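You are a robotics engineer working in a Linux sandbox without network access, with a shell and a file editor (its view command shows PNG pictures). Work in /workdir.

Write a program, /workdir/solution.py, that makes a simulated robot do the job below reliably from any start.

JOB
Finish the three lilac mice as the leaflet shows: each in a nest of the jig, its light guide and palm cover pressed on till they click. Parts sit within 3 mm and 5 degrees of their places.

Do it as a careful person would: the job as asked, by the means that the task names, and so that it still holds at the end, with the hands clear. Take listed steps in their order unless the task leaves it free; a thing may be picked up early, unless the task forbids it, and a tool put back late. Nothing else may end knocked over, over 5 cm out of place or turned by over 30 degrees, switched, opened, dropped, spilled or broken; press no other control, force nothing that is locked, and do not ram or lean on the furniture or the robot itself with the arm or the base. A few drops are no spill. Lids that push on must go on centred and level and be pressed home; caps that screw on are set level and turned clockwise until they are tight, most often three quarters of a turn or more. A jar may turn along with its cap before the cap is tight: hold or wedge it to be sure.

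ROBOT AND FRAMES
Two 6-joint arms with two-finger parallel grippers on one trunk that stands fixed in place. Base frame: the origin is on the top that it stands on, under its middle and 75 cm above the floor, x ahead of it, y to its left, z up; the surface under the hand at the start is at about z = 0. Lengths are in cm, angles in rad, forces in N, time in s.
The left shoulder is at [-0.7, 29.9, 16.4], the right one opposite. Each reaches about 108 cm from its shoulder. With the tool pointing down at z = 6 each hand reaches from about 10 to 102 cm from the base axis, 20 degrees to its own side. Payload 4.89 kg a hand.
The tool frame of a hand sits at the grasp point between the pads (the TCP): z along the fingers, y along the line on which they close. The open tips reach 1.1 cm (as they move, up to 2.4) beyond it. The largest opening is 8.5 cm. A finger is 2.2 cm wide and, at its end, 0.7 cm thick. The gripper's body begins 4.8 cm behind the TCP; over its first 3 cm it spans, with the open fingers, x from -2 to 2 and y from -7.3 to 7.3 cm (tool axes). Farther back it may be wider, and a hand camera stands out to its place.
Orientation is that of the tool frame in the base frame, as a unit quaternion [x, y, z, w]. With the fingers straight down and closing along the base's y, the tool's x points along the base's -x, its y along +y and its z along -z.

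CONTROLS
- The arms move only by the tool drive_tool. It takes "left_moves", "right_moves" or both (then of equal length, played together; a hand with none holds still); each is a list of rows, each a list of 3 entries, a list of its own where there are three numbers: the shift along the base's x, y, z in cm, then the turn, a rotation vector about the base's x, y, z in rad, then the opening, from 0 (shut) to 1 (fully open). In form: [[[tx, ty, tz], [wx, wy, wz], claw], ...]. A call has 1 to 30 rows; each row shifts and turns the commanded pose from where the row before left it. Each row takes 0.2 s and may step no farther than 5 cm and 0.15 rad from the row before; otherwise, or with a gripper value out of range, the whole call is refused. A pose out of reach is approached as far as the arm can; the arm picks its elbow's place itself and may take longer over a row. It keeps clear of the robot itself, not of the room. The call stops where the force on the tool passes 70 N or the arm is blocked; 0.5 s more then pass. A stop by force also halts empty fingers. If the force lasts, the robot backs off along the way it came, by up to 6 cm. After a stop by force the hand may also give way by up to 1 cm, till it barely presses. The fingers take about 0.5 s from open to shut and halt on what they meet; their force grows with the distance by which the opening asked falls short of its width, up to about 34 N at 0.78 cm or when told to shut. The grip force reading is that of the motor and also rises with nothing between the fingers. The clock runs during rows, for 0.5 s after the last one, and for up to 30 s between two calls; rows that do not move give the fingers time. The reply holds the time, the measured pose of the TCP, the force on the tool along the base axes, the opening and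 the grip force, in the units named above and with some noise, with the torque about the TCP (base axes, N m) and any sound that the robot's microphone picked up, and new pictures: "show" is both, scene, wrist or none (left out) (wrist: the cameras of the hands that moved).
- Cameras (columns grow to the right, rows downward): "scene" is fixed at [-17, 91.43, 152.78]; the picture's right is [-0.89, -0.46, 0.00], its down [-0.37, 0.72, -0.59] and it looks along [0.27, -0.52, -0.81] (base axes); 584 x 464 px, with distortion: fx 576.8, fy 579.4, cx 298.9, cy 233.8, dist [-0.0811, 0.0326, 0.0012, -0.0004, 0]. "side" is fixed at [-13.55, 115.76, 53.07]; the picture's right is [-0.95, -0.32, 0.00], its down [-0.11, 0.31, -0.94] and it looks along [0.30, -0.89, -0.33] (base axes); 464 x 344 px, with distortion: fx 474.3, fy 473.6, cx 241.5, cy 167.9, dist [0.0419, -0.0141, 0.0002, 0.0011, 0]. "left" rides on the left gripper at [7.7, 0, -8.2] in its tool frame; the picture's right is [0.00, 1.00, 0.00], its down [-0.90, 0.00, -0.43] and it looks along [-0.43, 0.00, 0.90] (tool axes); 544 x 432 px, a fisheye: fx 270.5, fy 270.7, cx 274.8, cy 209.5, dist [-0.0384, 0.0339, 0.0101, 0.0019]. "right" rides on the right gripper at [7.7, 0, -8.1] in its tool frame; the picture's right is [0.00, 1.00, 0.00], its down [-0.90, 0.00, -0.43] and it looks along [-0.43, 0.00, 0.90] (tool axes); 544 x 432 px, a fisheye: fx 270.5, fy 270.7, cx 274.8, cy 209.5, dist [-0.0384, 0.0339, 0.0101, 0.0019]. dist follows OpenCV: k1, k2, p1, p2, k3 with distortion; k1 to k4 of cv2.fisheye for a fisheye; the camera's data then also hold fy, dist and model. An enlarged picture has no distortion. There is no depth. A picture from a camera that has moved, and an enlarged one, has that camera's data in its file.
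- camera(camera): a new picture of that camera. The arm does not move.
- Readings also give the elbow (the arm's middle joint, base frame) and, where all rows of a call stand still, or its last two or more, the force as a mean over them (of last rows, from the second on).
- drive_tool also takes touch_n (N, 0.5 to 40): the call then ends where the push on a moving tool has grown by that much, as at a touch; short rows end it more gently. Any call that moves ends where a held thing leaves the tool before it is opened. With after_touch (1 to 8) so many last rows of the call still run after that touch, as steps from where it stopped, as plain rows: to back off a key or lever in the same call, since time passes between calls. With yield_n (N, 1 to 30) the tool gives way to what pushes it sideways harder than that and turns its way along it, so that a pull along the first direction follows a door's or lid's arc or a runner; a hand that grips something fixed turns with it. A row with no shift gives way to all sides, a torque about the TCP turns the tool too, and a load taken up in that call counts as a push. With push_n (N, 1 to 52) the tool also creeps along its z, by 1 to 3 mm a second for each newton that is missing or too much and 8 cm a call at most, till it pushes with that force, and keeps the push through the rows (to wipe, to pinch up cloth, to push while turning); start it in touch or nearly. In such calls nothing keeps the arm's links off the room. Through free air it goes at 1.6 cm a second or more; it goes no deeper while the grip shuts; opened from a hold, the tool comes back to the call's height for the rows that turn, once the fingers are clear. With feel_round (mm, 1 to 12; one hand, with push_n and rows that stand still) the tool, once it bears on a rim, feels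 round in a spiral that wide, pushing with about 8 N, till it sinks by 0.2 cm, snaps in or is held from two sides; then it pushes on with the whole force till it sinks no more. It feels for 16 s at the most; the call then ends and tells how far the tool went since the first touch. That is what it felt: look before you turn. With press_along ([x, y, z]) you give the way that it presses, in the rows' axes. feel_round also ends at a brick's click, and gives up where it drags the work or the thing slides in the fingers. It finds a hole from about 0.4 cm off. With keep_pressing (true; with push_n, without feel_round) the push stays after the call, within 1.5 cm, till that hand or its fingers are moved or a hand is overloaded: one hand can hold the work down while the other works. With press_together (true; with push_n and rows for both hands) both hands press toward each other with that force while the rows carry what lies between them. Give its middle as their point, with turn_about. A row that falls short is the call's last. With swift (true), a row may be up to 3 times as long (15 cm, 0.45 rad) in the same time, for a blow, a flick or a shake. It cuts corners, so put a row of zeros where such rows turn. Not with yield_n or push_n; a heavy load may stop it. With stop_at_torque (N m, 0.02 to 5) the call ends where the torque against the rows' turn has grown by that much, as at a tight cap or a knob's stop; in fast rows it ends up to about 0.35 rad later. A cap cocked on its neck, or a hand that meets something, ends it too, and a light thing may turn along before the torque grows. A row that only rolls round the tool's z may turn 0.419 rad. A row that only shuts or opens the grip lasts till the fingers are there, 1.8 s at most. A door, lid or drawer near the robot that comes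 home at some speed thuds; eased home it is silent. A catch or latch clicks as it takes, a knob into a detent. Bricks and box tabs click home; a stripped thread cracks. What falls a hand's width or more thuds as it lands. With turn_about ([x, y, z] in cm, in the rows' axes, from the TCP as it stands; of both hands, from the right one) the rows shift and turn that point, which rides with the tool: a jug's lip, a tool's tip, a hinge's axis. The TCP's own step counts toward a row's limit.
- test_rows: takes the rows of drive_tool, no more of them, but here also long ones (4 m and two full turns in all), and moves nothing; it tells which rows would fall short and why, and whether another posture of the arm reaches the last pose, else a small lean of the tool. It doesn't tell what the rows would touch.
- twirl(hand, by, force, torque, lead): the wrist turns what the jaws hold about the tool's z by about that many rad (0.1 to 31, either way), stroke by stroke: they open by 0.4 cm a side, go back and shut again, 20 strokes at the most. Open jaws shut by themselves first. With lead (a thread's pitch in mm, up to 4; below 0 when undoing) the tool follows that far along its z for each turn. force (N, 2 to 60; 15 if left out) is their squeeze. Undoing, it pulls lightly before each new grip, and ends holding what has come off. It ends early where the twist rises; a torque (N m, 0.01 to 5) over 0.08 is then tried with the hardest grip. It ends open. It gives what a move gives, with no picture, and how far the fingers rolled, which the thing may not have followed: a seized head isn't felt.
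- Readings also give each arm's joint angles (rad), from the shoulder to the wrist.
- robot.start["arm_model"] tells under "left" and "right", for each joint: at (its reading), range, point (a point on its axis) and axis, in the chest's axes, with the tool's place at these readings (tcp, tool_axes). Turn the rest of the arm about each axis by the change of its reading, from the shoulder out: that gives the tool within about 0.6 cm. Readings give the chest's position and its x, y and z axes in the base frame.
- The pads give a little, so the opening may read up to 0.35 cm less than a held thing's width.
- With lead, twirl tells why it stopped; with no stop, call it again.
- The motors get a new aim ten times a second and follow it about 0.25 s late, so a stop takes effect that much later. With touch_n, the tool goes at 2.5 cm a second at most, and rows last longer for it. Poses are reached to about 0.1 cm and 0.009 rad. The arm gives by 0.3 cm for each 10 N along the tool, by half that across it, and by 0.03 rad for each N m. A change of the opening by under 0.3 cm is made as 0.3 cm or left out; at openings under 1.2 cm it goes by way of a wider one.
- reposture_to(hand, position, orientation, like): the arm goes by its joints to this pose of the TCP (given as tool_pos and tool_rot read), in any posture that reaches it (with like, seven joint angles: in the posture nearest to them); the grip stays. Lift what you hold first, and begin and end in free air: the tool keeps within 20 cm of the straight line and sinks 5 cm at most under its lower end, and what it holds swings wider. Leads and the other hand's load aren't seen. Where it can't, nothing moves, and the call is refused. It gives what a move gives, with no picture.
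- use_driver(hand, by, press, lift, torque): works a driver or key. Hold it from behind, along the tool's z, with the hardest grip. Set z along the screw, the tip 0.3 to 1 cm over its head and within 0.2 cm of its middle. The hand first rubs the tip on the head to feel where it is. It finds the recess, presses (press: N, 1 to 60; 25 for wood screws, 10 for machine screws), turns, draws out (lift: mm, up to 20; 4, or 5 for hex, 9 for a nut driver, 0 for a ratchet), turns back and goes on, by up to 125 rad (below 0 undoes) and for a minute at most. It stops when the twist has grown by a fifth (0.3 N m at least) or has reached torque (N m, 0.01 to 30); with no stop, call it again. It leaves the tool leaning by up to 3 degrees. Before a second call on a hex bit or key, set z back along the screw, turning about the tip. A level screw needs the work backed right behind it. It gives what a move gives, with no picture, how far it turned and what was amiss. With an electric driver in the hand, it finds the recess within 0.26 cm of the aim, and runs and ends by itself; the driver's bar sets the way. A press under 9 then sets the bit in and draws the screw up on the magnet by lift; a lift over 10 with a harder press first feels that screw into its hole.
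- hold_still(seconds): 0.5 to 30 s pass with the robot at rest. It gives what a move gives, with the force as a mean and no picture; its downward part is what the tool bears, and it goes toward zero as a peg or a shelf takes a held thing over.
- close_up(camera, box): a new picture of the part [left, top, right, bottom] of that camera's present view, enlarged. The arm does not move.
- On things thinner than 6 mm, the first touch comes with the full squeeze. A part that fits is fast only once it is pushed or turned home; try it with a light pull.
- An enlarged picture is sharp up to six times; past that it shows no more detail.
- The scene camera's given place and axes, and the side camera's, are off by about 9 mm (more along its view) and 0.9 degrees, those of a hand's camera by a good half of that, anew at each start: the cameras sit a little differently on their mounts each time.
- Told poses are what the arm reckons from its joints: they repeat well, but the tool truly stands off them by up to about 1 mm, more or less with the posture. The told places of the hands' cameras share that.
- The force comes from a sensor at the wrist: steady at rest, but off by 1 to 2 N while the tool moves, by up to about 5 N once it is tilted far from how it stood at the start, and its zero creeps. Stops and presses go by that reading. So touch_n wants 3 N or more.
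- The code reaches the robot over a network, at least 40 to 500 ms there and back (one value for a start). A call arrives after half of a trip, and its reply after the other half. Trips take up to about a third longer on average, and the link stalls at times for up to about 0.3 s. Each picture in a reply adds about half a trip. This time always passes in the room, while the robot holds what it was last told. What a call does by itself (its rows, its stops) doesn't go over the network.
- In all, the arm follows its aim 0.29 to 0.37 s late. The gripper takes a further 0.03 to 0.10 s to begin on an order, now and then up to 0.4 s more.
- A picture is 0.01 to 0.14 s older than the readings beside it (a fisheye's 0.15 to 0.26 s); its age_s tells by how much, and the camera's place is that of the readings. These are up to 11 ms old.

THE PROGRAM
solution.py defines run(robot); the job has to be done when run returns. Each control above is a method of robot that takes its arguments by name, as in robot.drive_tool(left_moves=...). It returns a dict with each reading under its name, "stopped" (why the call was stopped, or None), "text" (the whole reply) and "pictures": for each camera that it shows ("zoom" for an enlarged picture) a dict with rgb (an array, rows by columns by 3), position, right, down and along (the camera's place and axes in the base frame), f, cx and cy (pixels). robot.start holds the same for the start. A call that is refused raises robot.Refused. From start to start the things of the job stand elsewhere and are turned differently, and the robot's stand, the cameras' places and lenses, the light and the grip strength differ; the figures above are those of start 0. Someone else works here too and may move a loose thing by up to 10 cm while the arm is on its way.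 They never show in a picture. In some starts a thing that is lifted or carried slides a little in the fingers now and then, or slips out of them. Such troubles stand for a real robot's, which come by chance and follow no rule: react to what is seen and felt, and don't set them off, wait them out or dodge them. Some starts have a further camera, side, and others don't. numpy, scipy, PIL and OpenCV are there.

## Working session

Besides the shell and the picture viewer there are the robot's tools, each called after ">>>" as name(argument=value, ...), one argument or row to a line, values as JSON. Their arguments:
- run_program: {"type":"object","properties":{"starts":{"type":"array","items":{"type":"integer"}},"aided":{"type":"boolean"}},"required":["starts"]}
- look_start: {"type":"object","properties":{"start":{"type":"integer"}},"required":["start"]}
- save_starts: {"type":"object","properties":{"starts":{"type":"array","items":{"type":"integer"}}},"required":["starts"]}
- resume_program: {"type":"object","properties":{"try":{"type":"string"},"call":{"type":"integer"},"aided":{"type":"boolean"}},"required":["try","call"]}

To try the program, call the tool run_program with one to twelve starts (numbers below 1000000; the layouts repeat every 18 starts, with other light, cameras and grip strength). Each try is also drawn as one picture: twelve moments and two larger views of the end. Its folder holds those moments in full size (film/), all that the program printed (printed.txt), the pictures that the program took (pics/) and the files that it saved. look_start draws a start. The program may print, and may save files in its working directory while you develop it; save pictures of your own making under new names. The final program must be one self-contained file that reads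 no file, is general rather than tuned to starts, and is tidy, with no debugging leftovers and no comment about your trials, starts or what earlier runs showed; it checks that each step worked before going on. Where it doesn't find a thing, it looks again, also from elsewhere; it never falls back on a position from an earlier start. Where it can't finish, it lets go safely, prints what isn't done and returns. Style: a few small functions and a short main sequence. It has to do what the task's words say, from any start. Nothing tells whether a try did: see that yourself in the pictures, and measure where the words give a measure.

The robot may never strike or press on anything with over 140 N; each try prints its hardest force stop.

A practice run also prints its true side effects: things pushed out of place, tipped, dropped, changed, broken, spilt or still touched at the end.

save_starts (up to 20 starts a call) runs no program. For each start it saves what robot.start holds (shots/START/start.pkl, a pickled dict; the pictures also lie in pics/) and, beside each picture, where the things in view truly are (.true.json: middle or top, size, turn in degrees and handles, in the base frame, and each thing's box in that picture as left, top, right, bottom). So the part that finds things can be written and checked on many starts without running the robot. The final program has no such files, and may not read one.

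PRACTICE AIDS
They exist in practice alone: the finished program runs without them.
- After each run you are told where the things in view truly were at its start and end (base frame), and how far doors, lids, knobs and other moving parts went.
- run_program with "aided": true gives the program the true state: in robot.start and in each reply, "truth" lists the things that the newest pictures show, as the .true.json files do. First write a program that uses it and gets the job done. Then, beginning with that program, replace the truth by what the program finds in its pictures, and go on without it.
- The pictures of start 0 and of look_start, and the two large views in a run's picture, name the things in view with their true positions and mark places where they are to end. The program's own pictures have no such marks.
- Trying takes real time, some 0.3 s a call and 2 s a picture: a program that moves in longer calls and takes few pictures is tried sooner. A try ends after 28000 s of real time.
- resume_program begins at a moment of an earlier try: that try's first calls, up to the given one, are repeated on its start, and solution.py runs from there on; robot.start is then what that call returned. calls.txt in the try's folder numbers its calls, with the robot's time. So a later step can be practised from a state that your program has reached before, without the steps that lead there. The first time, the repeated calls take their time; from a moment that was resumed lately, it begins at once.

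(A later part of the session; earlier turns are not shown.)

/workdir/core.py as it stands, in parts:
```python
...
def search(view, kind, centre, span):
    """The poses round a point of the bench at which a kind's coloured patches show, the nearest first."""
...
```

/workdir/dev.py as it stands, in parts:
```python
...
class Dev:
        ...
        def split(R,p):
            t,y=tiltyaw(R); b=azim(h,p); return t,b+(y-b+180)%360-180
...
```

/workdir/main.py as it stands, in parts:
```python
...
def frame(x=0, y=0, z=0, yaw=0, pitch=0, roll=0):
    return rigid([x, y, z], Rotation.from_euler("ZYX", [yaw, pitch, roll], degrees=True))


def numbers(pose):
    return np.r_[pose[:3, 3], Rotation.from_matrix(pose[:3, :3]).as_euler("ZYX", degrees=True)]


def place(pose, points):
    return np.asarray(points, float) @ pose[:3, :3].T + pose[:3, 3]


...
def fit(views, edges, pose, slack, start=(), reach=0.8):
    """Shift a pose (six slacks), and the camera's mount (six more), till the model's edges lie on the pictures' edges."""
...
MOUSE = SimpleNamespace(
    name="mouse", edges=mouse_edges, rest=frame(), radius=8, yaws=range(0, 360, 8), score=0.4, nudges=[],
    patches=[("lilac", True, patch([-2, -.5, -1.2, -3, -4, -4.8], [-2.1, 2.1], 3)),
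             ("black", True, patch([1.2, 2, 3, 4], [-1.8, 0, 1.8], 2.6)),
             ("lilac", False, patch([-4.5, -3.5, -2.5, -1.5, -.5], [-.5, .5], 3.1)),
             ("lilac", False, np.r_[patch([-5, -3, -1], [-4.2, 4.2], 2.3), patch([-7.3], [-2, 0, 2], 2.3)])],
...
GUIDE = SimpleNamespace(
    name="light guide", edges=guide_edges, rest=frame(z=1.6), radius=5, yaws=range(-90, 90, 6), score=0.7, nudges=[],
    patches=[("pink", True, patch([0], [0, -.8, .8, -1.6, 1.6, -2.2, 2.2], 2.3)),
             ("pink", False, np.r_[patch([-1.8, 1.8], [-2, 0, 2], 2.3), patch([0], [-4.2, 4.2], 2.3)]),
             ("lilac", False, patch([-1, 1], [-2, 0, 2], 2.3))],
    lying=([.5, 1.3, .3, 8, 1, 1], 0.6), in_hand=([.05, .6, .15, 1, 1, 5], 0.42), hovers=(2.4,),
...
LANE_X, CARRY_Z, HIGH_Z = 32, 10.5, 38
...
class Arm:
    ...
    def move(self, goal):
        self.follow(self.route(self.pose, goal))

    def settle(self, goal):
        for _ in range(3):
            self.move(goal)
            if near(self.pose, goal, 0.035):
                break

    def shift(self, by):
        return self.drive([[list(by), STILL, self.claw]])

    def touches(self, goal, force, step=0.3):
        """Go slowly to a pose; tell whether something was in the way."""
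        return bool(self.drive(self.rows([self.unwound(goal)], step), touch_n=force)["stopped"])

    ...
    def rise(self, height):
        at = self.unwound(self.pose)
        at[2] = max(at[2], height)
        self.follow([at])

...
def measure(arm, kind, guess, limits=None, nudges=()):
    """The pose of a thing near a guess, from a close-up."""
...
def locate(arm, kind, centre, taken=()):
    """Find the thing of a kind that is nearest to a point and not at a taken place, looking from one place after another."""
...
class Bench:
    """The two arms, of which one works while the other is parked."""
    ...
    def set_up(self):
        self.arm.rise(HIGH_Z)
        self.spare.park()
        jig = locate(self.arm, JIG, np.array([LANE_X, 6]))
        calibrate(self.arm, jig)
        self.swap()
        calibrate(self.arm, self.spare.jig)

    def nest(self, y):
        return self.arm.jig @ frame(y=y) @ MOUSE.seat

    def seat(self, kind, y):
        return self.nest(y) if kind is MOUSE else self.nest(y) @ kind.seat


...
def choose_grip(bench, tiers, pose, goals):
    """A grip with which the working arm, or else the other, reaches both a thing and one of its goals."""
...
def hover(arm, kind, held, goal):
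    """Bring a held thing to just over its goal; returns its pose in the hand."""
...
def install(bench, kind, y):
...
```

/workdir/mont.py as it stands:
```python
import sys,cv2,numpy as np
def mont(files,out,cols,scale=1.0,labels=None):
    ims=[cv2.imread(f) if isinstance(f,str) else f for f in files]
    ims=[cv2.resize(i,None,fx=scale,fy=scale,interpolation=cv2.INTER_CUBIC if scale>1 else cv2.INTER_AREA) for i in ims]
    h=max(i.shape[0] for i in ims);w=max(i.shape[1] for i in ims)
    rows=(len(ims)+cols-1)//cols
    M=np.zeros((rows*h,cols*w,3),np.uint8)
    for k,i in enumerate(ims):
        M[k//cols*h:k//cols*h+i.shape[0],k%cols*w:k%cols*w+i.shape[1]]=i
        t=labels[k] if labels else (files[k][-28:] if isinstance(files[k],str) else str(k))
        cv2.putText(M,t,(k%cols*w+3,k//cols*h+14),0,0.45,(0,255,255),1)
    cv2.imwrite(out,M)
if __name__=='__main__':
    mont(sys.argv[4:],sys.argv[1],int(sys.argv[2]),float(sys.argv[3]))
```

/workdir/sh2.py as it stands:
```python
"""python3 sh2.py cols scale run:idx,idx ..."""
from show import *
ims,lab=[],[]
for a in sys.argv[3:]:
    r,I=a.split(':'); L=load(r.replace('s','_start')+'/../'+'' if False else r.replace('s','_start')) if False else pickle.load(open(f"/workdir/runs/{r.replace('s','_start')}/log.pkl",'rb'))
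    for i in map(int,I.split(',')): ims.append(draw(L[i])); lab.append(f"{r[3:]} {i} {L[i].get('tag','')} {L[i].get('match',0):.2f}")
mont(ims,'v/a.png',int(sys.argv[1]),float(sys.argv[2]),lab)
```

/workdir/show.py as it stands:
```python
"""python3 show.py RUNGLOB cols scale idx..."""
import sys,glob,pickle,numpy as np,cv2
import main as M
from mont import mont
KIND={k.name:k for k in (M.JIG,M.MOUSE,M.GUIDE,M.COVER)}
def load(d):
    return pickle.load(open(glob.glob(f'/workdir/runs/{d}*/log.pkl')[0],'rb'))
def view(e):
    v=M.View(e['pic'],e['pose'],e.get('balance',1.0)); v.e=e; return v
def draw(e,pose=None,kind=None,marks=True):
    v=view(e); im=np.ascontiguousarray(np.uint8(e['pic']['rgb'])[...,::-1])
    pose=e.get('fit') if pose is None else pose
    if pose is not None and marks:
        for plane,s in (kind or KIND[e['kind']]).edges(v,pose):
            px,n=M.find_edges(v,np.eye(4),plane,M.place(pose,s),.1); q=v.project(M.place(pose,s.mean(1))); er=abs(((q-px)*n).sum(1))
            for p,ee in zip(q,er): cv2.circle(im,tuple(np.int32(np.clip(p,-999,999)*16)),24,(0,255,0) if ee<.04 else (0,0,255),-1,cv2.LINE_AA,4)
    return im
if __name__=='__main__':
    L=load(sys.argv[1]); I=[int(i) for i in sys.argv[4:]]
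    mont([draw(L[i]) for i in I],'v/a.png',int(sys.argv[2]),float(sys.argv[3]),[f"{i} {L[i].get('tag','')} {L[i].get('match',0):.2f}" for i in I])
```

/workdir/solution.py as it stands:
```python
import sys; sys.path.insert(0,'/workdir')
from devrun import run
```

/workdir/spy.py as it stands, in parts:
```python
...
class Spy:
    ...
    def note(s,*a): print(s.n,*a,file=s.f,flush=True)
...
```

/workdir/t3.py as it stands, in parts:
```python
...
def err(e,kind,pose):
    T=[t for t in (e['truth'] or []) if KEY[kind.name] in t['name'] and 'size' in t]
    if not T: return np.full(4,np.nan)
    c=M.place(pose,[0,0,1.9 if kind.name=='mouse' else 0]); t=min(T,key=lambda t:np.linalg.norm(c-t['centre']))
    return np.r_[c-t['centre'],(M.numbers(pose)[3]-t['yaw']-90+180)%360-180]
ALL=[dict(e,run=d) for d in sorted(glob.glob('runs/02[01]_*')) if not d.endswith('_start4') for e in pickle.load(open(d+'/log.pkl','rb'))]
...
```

```bash
cd /workdir && python3 sh2.py 4 0.7 023s14:81 023s9:85 023s15:83 023s4:1 023s11:55,58 023s16:56,59
```

```text
(no output)
```

View /workdir/v/a.png

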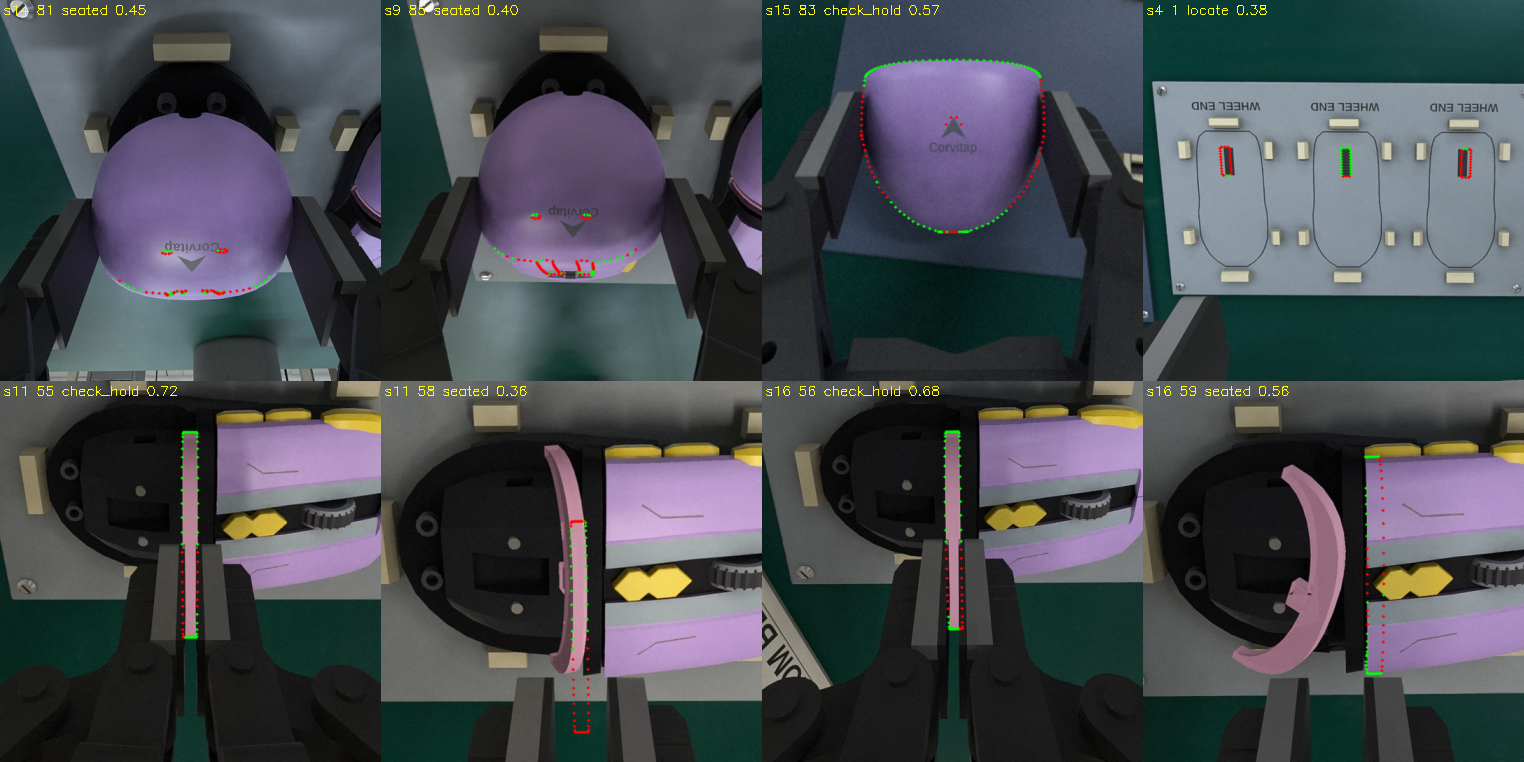

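```bash
cd /workdir && cat > lays.py <<'EOF'
import re,glob,sys,numpy as np
np.set_printoptions(suppress=True,precision=2,linewidth=200)
def vec(l,k): return np.array(re.search(k+r' \[(.*?)\]',l).group(1).replace(',',' ').split(),float)
for f in sorted(glob.glob(f'runs/{sys.argv[1]}*/spy.txt')):
    L=[l for l in open(f) if ' test ' not in l]
    for i,l in enumerate(L):
        if 'M check_hold' in l and ' guide #' in l and 'check_hold' not in ''.join(L[i+1:i+3]):
            try:
                j=next(k for k in range(i,len(L)) if "'touch_n': 5" in L[k])
                m0=[x for x in L[i-1:i+2] if 'mouse #' in x][0]; m1=L[j+3]; g=L[j+4]
                a=vec(m0,' at'); b=vec(m1,' at')
                print(f.split('/')[1][:3],f.split('start')[1][:-8].ljust(2),l.split()[3],'d',vec(l,' d')[[1,2,5]],'n',j-i-2,'F',vec(L[j-1],' F')[0],'pre',(vec(L[j-1],' p')-a[:3])[:2],'stop',vec(L[j],' p')-a[:3],vec(L[j],' F'),'rel',(vec(L[j+1],' p')-vec(L[j],' p'))[0].round(2),'mv',(b-a)[0].round(2),re.search(r'm=\S+',g).group(0)[2:])
            except Exception as e: print(f,e)
EOF
python3 lays.py 02[13] | sed 's/  */ /g; s/\[ /[/g; s/ \]/]/g'
```

```text
runs/021_start11/spy.txt 
021 15 r d [-0.05 0. 0.94] n 7 F 2.5 pre [0.97 0.17] stop [1. 0.16 6.3] [0.7 -0.6 -0.3] rel 0.01 mv -0.03 0.98
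021 15 l d [-0.05 -0.01 0.73] n 8 F 1.5 pre [0.91 0.06] stop [0.89 0.06 6.21] [1. -0.6 0.1] rel 0.0 mv -0.14 0.97
021 15 l d [-0.04 -0.01 0.86] n 5 F 2.5 pre [0.97 0.07] stop [0.97 0.08 6.23] [1.3 -1.1 0.8] rel 0.0 mv -0.09 0.97
021 17 l d [0.02 0.01 0.26] n 6 F 1.1 pre [1. -0.08] stop [0.99 -0.07 6.27] [0. 0. 0.6] rel 0.0 mv 0.06 0.97
021 17 l d [-0. -0. -0.03] n 8 F 3.3 pre [0.89 0.] stop [0.87 0. 6.25] [1.4 0.1 0.9] rel 0.0 mv -0.11 0.97
021 17 l d [0.04 0.01 0.56] n 8 F 3.2 pre [0.85 -0.06] stop [0.88 -0.07 6.45] [2.2 0.1 0.1] rel 0.0 mv -0.13 0.97
021 2 l d [0.01 -0.01 0.27] n 7 F 2.4 pre [0.92 -0.04] stop [0.91 -0.03 6.26] [-0.1 0.1 1.2] rel 0.01 mv -0.11 0.99
021 2 l d [0.01 0. 0.47] n 8 F 2.5 pre [0.86 -0.02] stop [0.88 0.02 6.53] [0.9 -0.1 -0.3] rel -0.11 mv -0.15 0.98
021 2 l d [-0.01 -0.01 0.19] n 7 F 2.4 pre [0.92 0.1] stop [0.93 0.1 6.26] [0. -0.2 0.8] rel 0.0 mv -0.09 0.98
021 3 l d [-0.02 -0.01 -0.15] n 7 F 1.8 pre [0.92 0.06] stop [0.94 0.02 6.27] [0.2 -0.3 1.2] rel 0.0 mv -0.14 0.98
021 3 l d [-0.04 0. 0.65] n 6 F 3.2 pre [0.98 0.04] stop [0.96 0.05 6.39] [1.2 -0.1 0.5] rel 0.01 mv -0.07 0.98
021 3 l d [-0.01 0.01 0.4] n 9 F 3.1 pre [0.92 0.09] stop [0.95 0.05 6.24] [0.9 -0.1 0.5] rel 0.0 mv -0.09 0.99
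021 4 l d [-0.27 -0.02 0.05] n 3 F 0.1 pre [1.32 0.23] stop [1.26 0.34 6.99] [0.5 -0.9 1.3] rel -0.12 mv -0.05 0.27
021 5 l d [-0.05 -0.01 0.12] n 7 F 2.8 pre [0.94 0.16] stop [0.95 0.09 6.26] [0.5 -0.9 0.4] rel 0.0 mv -0.05 0.97
021 5 l d [0.01 0. 0.77] n 8 F 2.4 pre [0.9 -0.01] stop [0.9 0.01 6.32] [0.9 -0.5 -0.2] rel 0.0 mv -0.11 0.97
021 5 l d [0.02 0.01 0.81] n 7 F 1.9 pre [0.92 -0.01] stop [0.93 0. 6.25] [1.1 -0.4 0.1] rel 0.0 mv -0.06 0.97
021 6 r d [-0.04 -0. 0.87] n 8 F 1.0 pre [0.97 0.16] stop [0.97 0.14 6.23] [0.9 0.5 0.1] rel 0.01 mv -0.1 0.97
021 6 r d [-0.05 -0. 0.16] n 9 F 3.2 pre [0.88 0.03] stop [0.89 0.03 6.32] [0.7 0.8 0.2] rel 0.0 mv -0.15 0.97
021 6 r d [-0.01 0. 0.72] n 9 F 3.1 pre [0.85 0.08] stop [0.91 0.03 6.26] [0.9 0.1 0.9] rel -0.01 mv -0.17 0.97
021 7 l d [-0.01 -0.01 0.22] n 7 F 2.8 pre [1. 0.01] stop [0.98 -0.02 6.27] [0.7 0.1 1.1] rel 0.0 mv -0.03 0.97
021 7 l d [0. -0.01 0.14] n 6 F 2.2 pre [0.97 -0.01] stop [0.99 -0.02 6.28] [0.6 -0.2 0.6] rel 0.0 mv -0.08 0.97
021 7 l d [0. 0. 0.48] n 8 F 3.1 pre [0.89 -0.06] stop [0.9 -0.05 6.3] [1.2 -0.2 0.3] rel 0.0 mv -0.13 0.97
023 10 r d [-0.05 0.02 2.01] n 6 F 3.2 pre [0.98 0.16] stop [0.98 0.16 6.25] [0.7 0.4 0.3] rel 0.01 mv -0.05 1.00
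023 10 r d [-0.03 0.02 2.03] n 9 F 1.7 pre [0.89 0.12] stop [0.9 0.13 6.28] [0.4 0.1 0.8] rel 0.0 mv -0.14 1.00
023 10 r d [-0.05 0.01 1.11] n 9 F 2.4 pre [0.9 0.12] stop [0.89 0.12 6.23] [0.6 0.3 1.1] rel 0.0 mv -0.14 1.00
023 11 l d [-0.04 0.02 2.05] n 8 F 1.2 pre [0.94 0.1] stop [0.94 0.02 6.27] [1.1 -0.6 -0.2] rel -0.01 mv -0.09 1.00
023 11 l d [-0.06 0.02 2.55] n 8 F 1.6 pre [1. 0.15] stop [1.01 0.18 6.24] [0.8 -0.3 0.6] rel 0.0 mv 0.0 1.00
023 11 l d [-0.12 0.01 2.06] n 8 F 3.1 pre [0.87 0.19] stop [0.85 0.24 6.51] [1.8 -1.3 -0.2] rel -0.12 mv -0.1 0.36
023 12 l d [-0.07 0.03 2.75] n 7 F 2.9 pre [0.92 0.25] stop [0.92 0.24 6.28] [0.6 0.2 0.6] rel 0.01 mv -0.11 1.00
023 12 l d [-0.19 0.01 1.79] n 8 F 3.2 pre [0.85 0.28] stop [0.87 0.3 6.26] [0.7 -0.5 1.5] rel 0.0 mv -0.2 1.00
023 12 l d [-0.12 0.01 1.95] n 8 F 2.0 pre [0.95 0.26] stop [0.94 0.26 6.27] [0.7 -0.1 1.2] rel 0.0 mv -0.1 1.00
023 13 r d [-0.03 0.04 2.37] n 6 F 2.9 pre [0.97 0.21] stop [0.99 0.12 6.2] [0.6 0.3 1.4] rel 0.0 mv -0.07 1.00
023 13 r d [0.04 0.03 1.89] n 8 F 1.5 pre [0.91 0.07] stop [0.93 0.09 6.23] [0.6 0.4 0.9] rel 0.0 mv -0.1 1.00
023 13 r d [0. 0.03 1.25] n 6 F 1.8 pre [1.03 0.13] stop [1.02 0.13 6.24] [-0.3 0.4 0.2] rel -0.01 mv -0.05 1.00
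023 14 r d [-0.13 0.01 1.56] n 10 F 3.3 pre [0.8 0.19] stop [0.8 0.2 6.23] [1.7 0.9 1.] rel 0.01 mv -0.2 1.00
023 14 r d [-0.18 0.01 1.39] n 8 F 4.3 pre [0.99 0.31] stop [1. 0.31 6.26] [0.9 0.8 0.7] rel 0.01 mv -0.02 1.00
023 14 l d [-0.08 0.01 1.63] n 8 F 3.5 pre [0.97 0.13] stop [0.97 0.14 6.39] [1.1 0.3 0.4] rel -0.09 mv -0.06 1.00
023 15 r d [-0.1 0.01 1.45] n 8 F 1.0 pre [1.02 0.27] stop [1.01 0.27 6.31] [0.5 -0.6 1.2] rel 0.0 mv -0.08 1.00
023 15 r d [-0.13 0.01 1.07] n 9 F 2.1 pre [0.91 0.21] stop [0.93 0.18 6.31] [0.4 0.3 1.6] rel 0.0 mv -0.17 1.00
023 15 l d [-0.08 -0. 1.05] n 9 F 2.1 pre [0.98 0.07] stop [0.92 0.15 6.22] [1.5 -0.5 0.9] rel 0.0 mv -0.14 1.00
023 16 l d [-0.08 0.02 1.31] n 7 F 1.9 pre [1.06 0.17] stop [1.01 0.15 6.25] [0. -0.6 1.5] rel 0.0 mv -0.02 1.00
023 16 l d [-0.11 0.04 3.19] n 9 F 2.6 pre [0.94 0.3] stop [0.92 0.25 6.27] [0.8 0.2 1.4] rel 0.0 mv -0.1 1.00
023 16 l d [-0.05 0.02 2.38] n 10 F 2.7 pre [0.91 0.1] stop [0.91 0.16 6.28] [0.1 0. 1.1] rel 0.0 mv -0.14 0.56
023 3 l d [-0.08 0.01 1.06] n 8 F 2.9 pre [0.88 0.13] stop [0.89 0.18 6.43] [1.3 -0.1 0.3] rel -0.11 mv -0.13 1.00
023 3 l d [-0.09 0.05 3.11] n 7 F 2.0 pre [0.91 0.33] stop [0.89 0.26 6.27] [1. -0.2 1.8] rel 0.0 mv -0.11 1.00
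023 3 l d [-0.12 0.02 1.34] n 11 F 3.7 pre [0.87 0.21] stop [0.89 0.2 6.45] [1.4 -0.1 0.3] rel 0.0 mv -0.13 1.00
023 9 l d [-0.11 0.03 2.77] n 9 F 3.0 pre [0.9 0.32] stop [0.9 0.29 6.25] [1.6 0.4 0.7] rel 0.01 mv -0.13 1.00
023 9 l d [-0.1 0.02 2.17] n 9 F 2.8 pre [0.93 0.19] stop [0.91 0.16 6.24] [1.3 0.2 0.5] rel 0.0 mv -0.1 1.00
023 9 l d [-0.05 0.01 1.97] n 8 F 2.6 pre [0.94 0.21] stop [0.92 0.18 6.25] [1.4 0.7 -0.3] rel 0.0 mv -0.1 1.00
```

```bash
cd /workdir && grep "M .*guide #" runs/023_start16/spy.txt | head -4 | cut -c1-60; python3 - <<'EOF'
import pickle,numpy as np,cv2
from mont import mont
L=pickle.load(open('runs/023_start16/log.pkl','rb'))
I=[i for i,e in enumerate(L) if e.get('kind')=='light guide'][:3]
ims=[np.ascontiguousarray(L[i]['pic']['rgb'][...,::-1]) for i in I]
g=lambda im,k:np.uint8(255*np.clip(im/255*k,0,1)**.6)
ims.append(g(L[59]['pic']['rgb'][...,::-1].astype(float),2.2))
L=pickle.load(open('runs/023_start11/log.pkl','rb'))
ims.append(g(L[58]['pic']['rgb'][...,::-1].astype(float),2.2))
I=[i for i,e in enumerate(L) if e.get('kind')=='mouse' and e.get('tag')=='pick_up'][:1]
ims.append(g(L[I[0]]['pic']['rgb'][...,::-1].astype(float),2.2))
mont(ims,'v/a.png',3,1.0)
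EOF
```

```text
138 M locate l guide #37 m=0.82  at [ 45.19 -23.78   1.57   
142 M pick_up l guide #38 m=0.97  at [ 45.2  -23.69   1.51  
145 M pick_up l guide #39 m=1.00  at [ 45.22 -23.53   1.39  
153 M check_hold l guide #40 m=0.69  at [ 38.7  -10.15   6.2
```

View /workdir/v/a.png

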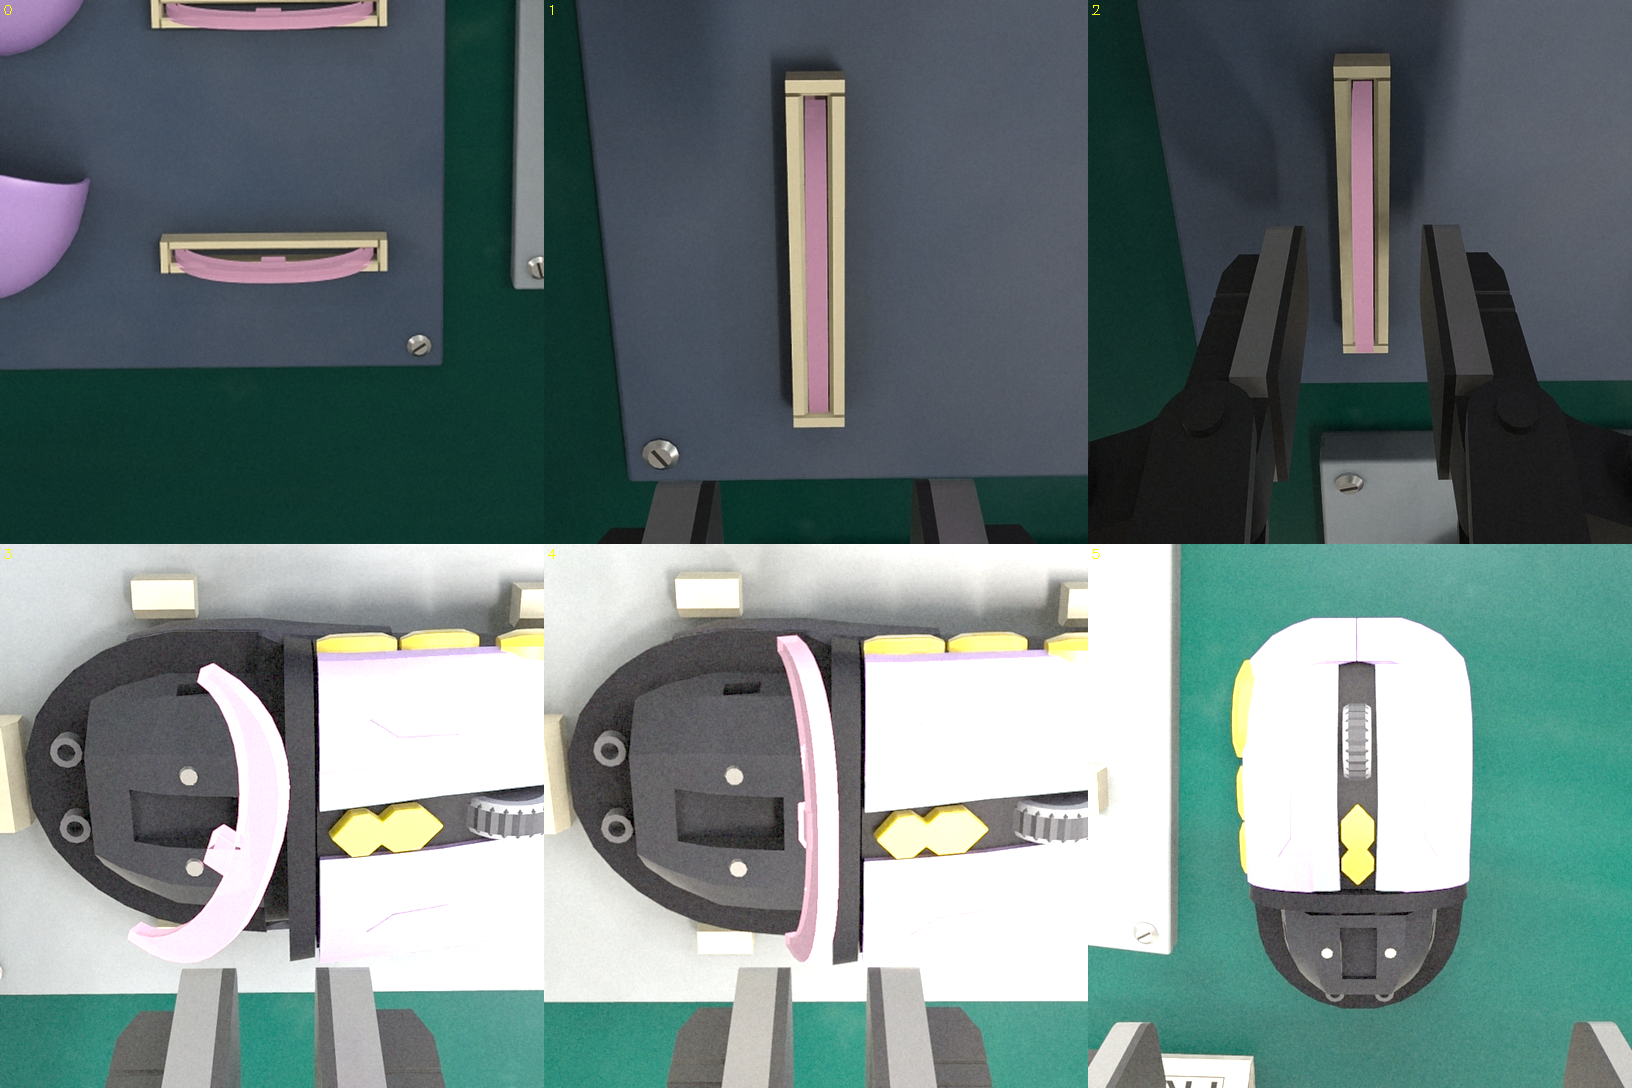

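```bash
cd /workdir && cat > exp1.py <<'EOF'
import devrun, main as M, numpy as np
from main import *
def f(R):
    b=Bench(R); b.set_up(); install(b,MOUSE,0)
    pose=locate(b.arm,GUIDE,b.arm.jig[:2,3]+GUIDE.supply)
    grip,_=choose_grip(b,GUIDE.grips,pose,[b.seat(GUIDE,0)]); a=b.arm
    a.grip(2.2); a.move(pose@grip@frame(z=7)); pose=M.measure(a,GUIDE,pose)
    a.grip(0); a.move(pose@grip@frame(z=1.3))
    for _ in range(3):
        a.touches(pose@grip,3,.1); R.note('TOP',a.pose[2,3]-2.4,'fit',pose[2,3]+1.15,a.force); top=a.pose[2,3]-2.4
        a.shift([0,0,.7])
    a.grip(2.2); pose[2,3]=top-1.15; grip=frame(z=.15)@grip
    a.settle(pose@grip); a.grip(0); R.note('OVERLAP',top-(a.pose[2,3]-2.4))
    a.rise(CARRY_Z); held=inv(grip)
    held=hover(a,GUIDE,held,b.seat(GUIDE,0)); held=inv(grip)@frame(y=(grip@held)[1,3])
    for dx,dy in [(.6,0),(.3,0),(.2,0),(.15,0),(.1,0),(.05,0),(0,0),(0,.3),(0,-.3),(0,.6),(0,-.6),(0,0)]:
        a.move(frame(z=2.4)@b.seat(GUIDE,0)@inv(held)); m=M.measure(a,MOUSE,b.nest(0))
        g=m@frame(dx,dy)@GUIDE.seat@inv(held)
        a.settle(frame(z=1.3)@g); f0=a.force
        a.touches(frame(z=-.2)@g,3,.1)
        R.note('PROBE',dx,dy,numbers(inv(m@GUIDE.seat)@a.pose@held)[:3],a.force-f0)
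        a.shift([0,0,1.2])
def run(robot): devrun.run(robot,f)
EOF
printf "import sys; sys.path.insert(0,'/workdir')\nfrom exp1 import run\n" > solution.py
cat > t5.py <<'EOF'
from t3 import *
A=[dict(e,run=d) for d in sorted(glob.glob('runs/023_*')) for e in pickle.load(open(d+'/log.pkl','rb')) if e.get('kind')=='light guide']+[e for e in ALL if e.get('kind')=='light guide']
def band(w,p,bot=-1.15):
    a=np.linspace(0,np.pi,25); c,s=np.cos(a),np.abs(np.sin(a))
    return np.concatenate([np.c_[np.full(25,x),w*np.sign(c)*abs(c)**p,bot+(1.15-bot)*s**p] for x in (-.2,.2)])
for w,p in [(3.25,.8),(3.25,.7),(3.25,.9),(3.25,1.0),(3.3,.8),(3.2,.8)]:
    M.GUIDE_BAND=band(w,p)
    for tag,slack in (('check_hold',[.05,.6,.15,1,1,0]),('check_hold',[.05,.6,.15,1,1,5])):
        E=[e for e in A if e['tag']==tag and e['match']>.5 and e['hand'][2,3]>9][:60:2]
        R=[]
        for e in E:
            r=M.fit([view(e)],M.guide_edges,e['guess'],slack); er=err(e,M.GUIDE,r.pose)
            side=np.sign(M.place(np.linalg.inv(r.pose),e['pose'][:3,3])[1])
            R.append(np.r_[r.match,side*(r.pose[:3,1]@er[:3]),er[2],side*M.numbers(np.linalg.inv(e['guess'])@r.pose)[5]])
        R=np.array(R); print(w,p,slack[-1],len(R),'match,y toward cam,z,roll',R.mean(0),R.std(0))
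EOF
python3 t5.py
```

```text
3.25 0.8 0 29 match,y toward cam,z,roll [0.65 0.02 0.05 0.  ] [0.08 0.04 0.05 0.  ]
3.25 0.8 5 29 match,y toward cam,z,roll [ 0.66 -0.   -0.02 -1.59] [0.07 0.04 0.07 1.08]
3.25 0.7 0 29 match,y toward cam,z,roll [ 0.64 -0.04 -0.12  0.  ] [0.07 0.03 0.08 0.  ]
3.25 0.7 5 29 match,y toward cam,z,roll [ 0.64 -0.02 -0.06  1.17] [0.07 0.04 0.07 1.04]
3.25 0.9 0 29 match,y toward cam,z,roll [0.55 0.01 0.02 0.  ] [0.06 0.06 0.13 0.  ]
3.25 0.9 5 29 match,y toward cam,z,roll [ 0.66  0.02  0.02 -4.2 ] [0.06 0.04 0.07 1.02]
3.25 1.0 0 29 match,y toward cam,z,roll [ 0.55 -0.01 -0.04  0.  ] [0.05 0.05 0.08 0.  ]
3.25 1.0 5 29 match,y toward cam,z,roll [ 0.69  0.04  0.07 -6.47] [0.07 0.04 0.07 1.06]
3.3 0.8 0 29 match,y toward cam,z,roll [ 0.64 -0.07 -0.06 -0.  ] [0.08 0.04 0.06 0.  ]
3.3 0.8 5 29 match,y toward cam,z,roll [ 0.66 -0.06 -0.04  0.25] [0.08 0.04 0.07 1.06]
3.2 0.8 0 29 match,y toward cam,z,roll [0.6  0.07 0.05 0.  ] [0.09 0.06 0.13 0.  ]
3.2 0.8 5 29 match,y toward cam,z,roll [ 0.65  0.06  0.01 -3.54] [0.06 0.04 0.07 1.09]
```

>>> run_program(
  starts=[16],
  aided=true,
)

```text
start 16: the program ran to its end; ended at 388 s after 190 calls; force stops 0; side effects: batch guide is still touched; picture: runs/024_start16/film.png
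truly, at the start (base frame, cm): bare lilac mouse middle [13.8, 0.6, 1.9], turned 149.0 degrees; bare lilac mouse middle [38.0, 27.1, 1.9], turned 159.0 degrees; bare lilac mouse middle [39.6, 48.7, 1.9], turned -53.0 degrees; pink light guide middle [28.8, -23.8, 1.6], turned -90.0 degrees; lilac palm cover middle [27.6, -34.0, 1.6], turned -96.0 degrees; pink light guide middle [37.0, -23.8, 1.6], turned -90.0 degrees; lilac palm cover middle [35.9, -32.4, 1.6], turned -92.0 degrees; pink light guide middle [45.2, -23.8, 1.6], turned -90.0 degrees; lilac palm cover middle [44.2, -33.5, 1.6], turned -105.0 degrees; leaflet middle [60.5, 7.1, 13.3], turned -74.0 degrees; yellow speed button middle [38.3, 28.0, 3.4], slid to -0.0 (shut 0.0, open 0.1); right mouse button middle [40.6, 28.9, 2.7], turned to -0.0 degrees (shut 0.0, open 1.0); scroll wheel middle [39.2, 30.3, 2.4], turned to -0.0 degrees (shut 0.0, open 360.0); left mouse button middle [37.2, 30.2, 2.7], turned to -0.0 degrees (shut 0.0, open 1.0); yellow thumb button middle [35.5, 29.4, 2.2], slid to -0.0 (shut 0.0, open 0.1); brass weight middle [43.0, -70.0, 0.8], turned -90.0 degrees
truly, at the end (base frame, cm): bare lilac mouse middle [13.8, 0.6, 1.9], turned 149.0 degrees; bare lilac mouse middle [37.7, -0.2, 2.9], turned -90.0 degrees; bare lilac mouse middle [39.6, 48.7, 1.9], turned -53.0 degrees; pink light guide middle [28.8, -23.8, 1.6], turned -90.0 degrees; lilac palm cover middle [27.6, -34.0, 1.6], turned -96.0 degrees; pink light guide middle [37.0, -23.8, 1.6], turned -90.0 degrees; lilac palm cover middle [35.9, -32.4, 1.6], turned -92.0 degrees; pink light guide middle [38.6, -0.1, 6.8], turned -90.0 degrees; lilac palm cover middle [44.2, -33.5, 1.6], turned -105.0 degrees; yellow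 speed button middle [36.7, -0.2, 4.4], slid to -0.0 (shut 0.0, open 0.1); right mouse button middle [35.0, 1.6, 3.7], turned to -0.0 degrees (shut 0.0, open 1.0); left mouse button middle [35.0, -2.0, 3.7], turned to -0.0 degrees (shut 0.0, open 1.0); yellow thumb button middle [36.4, -3.3, 3.2], slid to -0.0 (shut 0.0, open 0.1); scroll wheel middle [34.2, -0.2, 3.4], turned to -0.0 degrees (shut 0.0, open 360.0); leaflet middle [60.5, 7.1, 13.3], turned -74.0 degrees; right mouse button middle [16.7, 1.9, 2.7], turned to -0.0 degrees (shut 0.0, open 1.0)
truly, parts that move: yellow speed button slides from 0 (shut) to 1 (open) mm: -0 at the start, -0 to -0 on the way, -0 at the end; right mouse button turns from 0 (shut) to 1 (open) degrees: -0 at the start, -0 to -0 on the way, -0 at the end; scroll wheel turns from 0 (shut) to 360 (open) degrees: -0 at the start, -0 to -0 on the way, -0 at the end; left mouse button turns from 0 (shut) to 1 (open) degrees: -0 at the start, -0 to -0 on the way, -0 at the end; yellow thumb button slides from 0 (shut) to 1 (open) mm: -0 at the start, -0 to -0 on the way, -0 at the end; right mouse button turns from 0 (shut) to 1 (open) degrees: -0 at the start, -0 to -0 on the way, -0 at the end; right mouse button turns from 0 (shut) to 1 (open) degrees: -0 at the start, -0 to -0 on the way, -0 at the end; right mouse button turns from 0 (shut) to 1 (open) degrees: -0 at the start, -0 to -0 on the way, -0 at the end
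calls 190 pics 37 t 387.6 real 665
```

```bash
cd /workdir && grep -E "TOP|OVERLAP|PROBE|guide #| M f . mouse" runs/024_start16/spy.txt | sed 's/  */ /g; s/\[ /[/g; s/ \]/]/g' | cut -c1-140; awk '/PROBE 0.2 /{c=1} c&&n++<9' runs/024_start16/spy.txt | cut -c1-110
```

```text
85 M locate l guide #22 m=0.83 at [45.19 -23.77 1.54 -0.] d [0.02 -0.16 -0.06 -0.2 0.27 0.02] err [-0.01 0.03 -0.06] -0.0 tilt 0
89 M f l guide #23 m=0.94 at [45.18 -23.72 1.5 -0.01] d [-0.01 0.05 -0.05 -0. -0.09 0.01] err [-0.02 0.08 -0.1] -0.0 tilt 0
92 TOP 2.7500000000000004 fit 2.6452731192021672 [0. -0.5 0.6]
94 TOP 2.7500000000000004 fit 2.6452731192021672 [0.6 -0.4 1.]
96 TOP 2.7500000000000004 fit 2.6452731192021672 [0.2 -0.3 1.3]
102 OVERLAP 0.3100000000000005
106 M check_hold l guide #24 m=0.65 at [38.66 -0.11 6.21 0.09] d [-0. -0.04 -0.01 0.41 -0.13 0.75] err [-0.04 -0.01 0.01] 0.1 tilt 1
108 M f l mouse #25 m=0.86 at [37.69 -0.09 1.03 0.05] d [0.07 -0.09 -0.04 0.09 0.12 -0.02] err [-0.01 -0.08 0.03] 0.1 tilt 0
112 PROBE 0.6 0 [0.59 -0.01 0.36] [0.4 0. 0.7]
115 M f l mouse #26 m=0.86 at [37.66 -0.1 1.02 0.05] d [0.05 -0.1 -0.05 0.09 0.12 0.01] err [-0.03 -0.1 0.02] 0.1 tilt 0
119 PROBE 0.3 0 [0.31 -0.01 0.35] [-0.3 -0.3 0.2]
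122 M f l mouse #27 m=0.84 at [37.68 -0.08 1.03 0.02] d [0.06 -0.08 -0.04 0.06 0.08 0.03] err [-0.02 -0.08 0.03] 0.0 tilt 0
126 PROBE 0.2 0 [0.25 -0.01 0.35] [0.5 -0.2 0.]
129 M f l mouse #28 m=0.87 at [37.67 -0.08 1.02 0.05] d [0.06 -0.09 -0.06 0.09 0.09 -0.04] err [-0.02 -0.08 0.02] 0.1 tilt 0
133 PROBE 0.15 0 [0.2 -0.07 0.36] [0.5 -0.1 0.6]
136 M f l mouse #29 m=0.86 at [37.68 -0.07 1.03 0.01] d [0.06 -0.07 -0.04 0.05 0.07 -0.02] err [-0.02 -0.07 0.03] 0.0 tilt 0
140 PROBE 0.1 0 [0.08 0.03 0.23] [-0.1 -0.3 0.6]
143 M f l mouse #30 m=0.84 at [37.71 -0.08 1.05 0.15] d [0.1 -0.08 -0.02 0.19 0.16 -0.03] err [0.02 -0.08 0.05] 0.1 tilt 0
147 PROBE 0.05 0 [0.05 0. 0.23] [-0.3 -0.3 1.3]
150 M f l mouse #31 m=0.87 at [37.71 -0.13 1.05 0.27] d [0.1 -0.14 -0.02 0.31 0.13 -0.06] err [0.02 -0.03 0.05] 0.3 tilt 0
154 PROBE 0 0 [0.04 0.03 0.21] [0.4 0.4 0.8]
157 M f l mouse #32 m=0.85 at [37.68 -0.14 1.03 0.28] d [0.07 -0.14 -0.04 0.32 0.06 0.01] err [-0.01 -0.04 0.03] 0.3 tilt 0
161 PROBE 0 0.3 [-0.02 0.33 1.36] [-1.2 -0.8 -11.2]
164 M f l mouse #33 m=0.85 at [37.64 -0.22 1.04 0.22] d [0.03 -0.23 -0.04 0.26 0.13 -0.01] err [-0.05 -0.02 0.04] 0.2 tilt 0
168 PROBE 0 -0.3 [-0. -0.33 1.24] [1.1 0.3 -8.6]
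171 M f l mouse #34 m=0.85 at [37.65 -0.18 1.04 0.2] d [0.04 -0.19 -0.04 0.24 0.13 -0.1] err [-0.05 -0.08 0.04] 0.2 tilt 0
175 PROBE 0 0.6 [0.04 0.65 1.32] [1.1 0.3 -5.8]
178 M f l mouse #35 m=0.86 at [37.65 -0.12 1.03 0.53] d [0.03 -0.12 -0.05 0.57 0.11 0.] err [-0.05 -0.02 0.03] -0.5 tilt 0
182 PROBE 0 -0.6 [-0.02 -0.61 1.18] [2.3 0.1 -12.4]
185 M f l mouse #36 m=0.88 at [37.68 -0.25 1.04 -0.01] d [0.07 -0.26 -0.03 0.03 0.09 -0.03] err [-0.01 -0.05 0.04] -0.0 tilt 0
189 PROBE 0 0 [0.03 0.06 1.41] [-0.4 0.4 -10.5]
126 PROBE 0.2 0 [ 0.25 -0.01  0.35] [ 0.5 -0.2  0. ]
127    l 4  t 277.9 p [39.0, -0.07, 8.61] F [0.6, 0.1, -0.6] w 0.36 g 34.1 
128    l 4  t 279.7 p [38.65, 0.05, 9.46] F [0.7, -0.3, -0.4] w 0.36 g 33.2 
129 M f l mouse #28 m=0.87  at [37.67 -0.08  1.02  0.05] d [ 0.06 -0.09 -0.06  0.09  0.09 -0.04] err [-0.02 -0
130    l 4  t 282.2 p [38.91, -0.06, 8.41] F [0.4, -0.2, 0.8] w 0.36 g 34.0 
131    l 4  t 284.0 p [38.88, 0.05, 8.29] F [0.0, -0.5, 0.5] w 0.36 g 33.1 
132    l 4  t 285.8 p [38.91, -0.04, 8.3] F [0.3, -0.2, 0.3] w 0.36 g 33.6 
133    l 18 {'touch_n': 3} t 289.2 p [38.95, -0.09, 7.4] F [0.8, -0.3, 0.9] w 0.36 g 33.7 stopped in row 13 (l
133 PROBE 0.15 0 [ 0.2  -0.07  0.36] [ 0.5 -0.1  0.6]
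```

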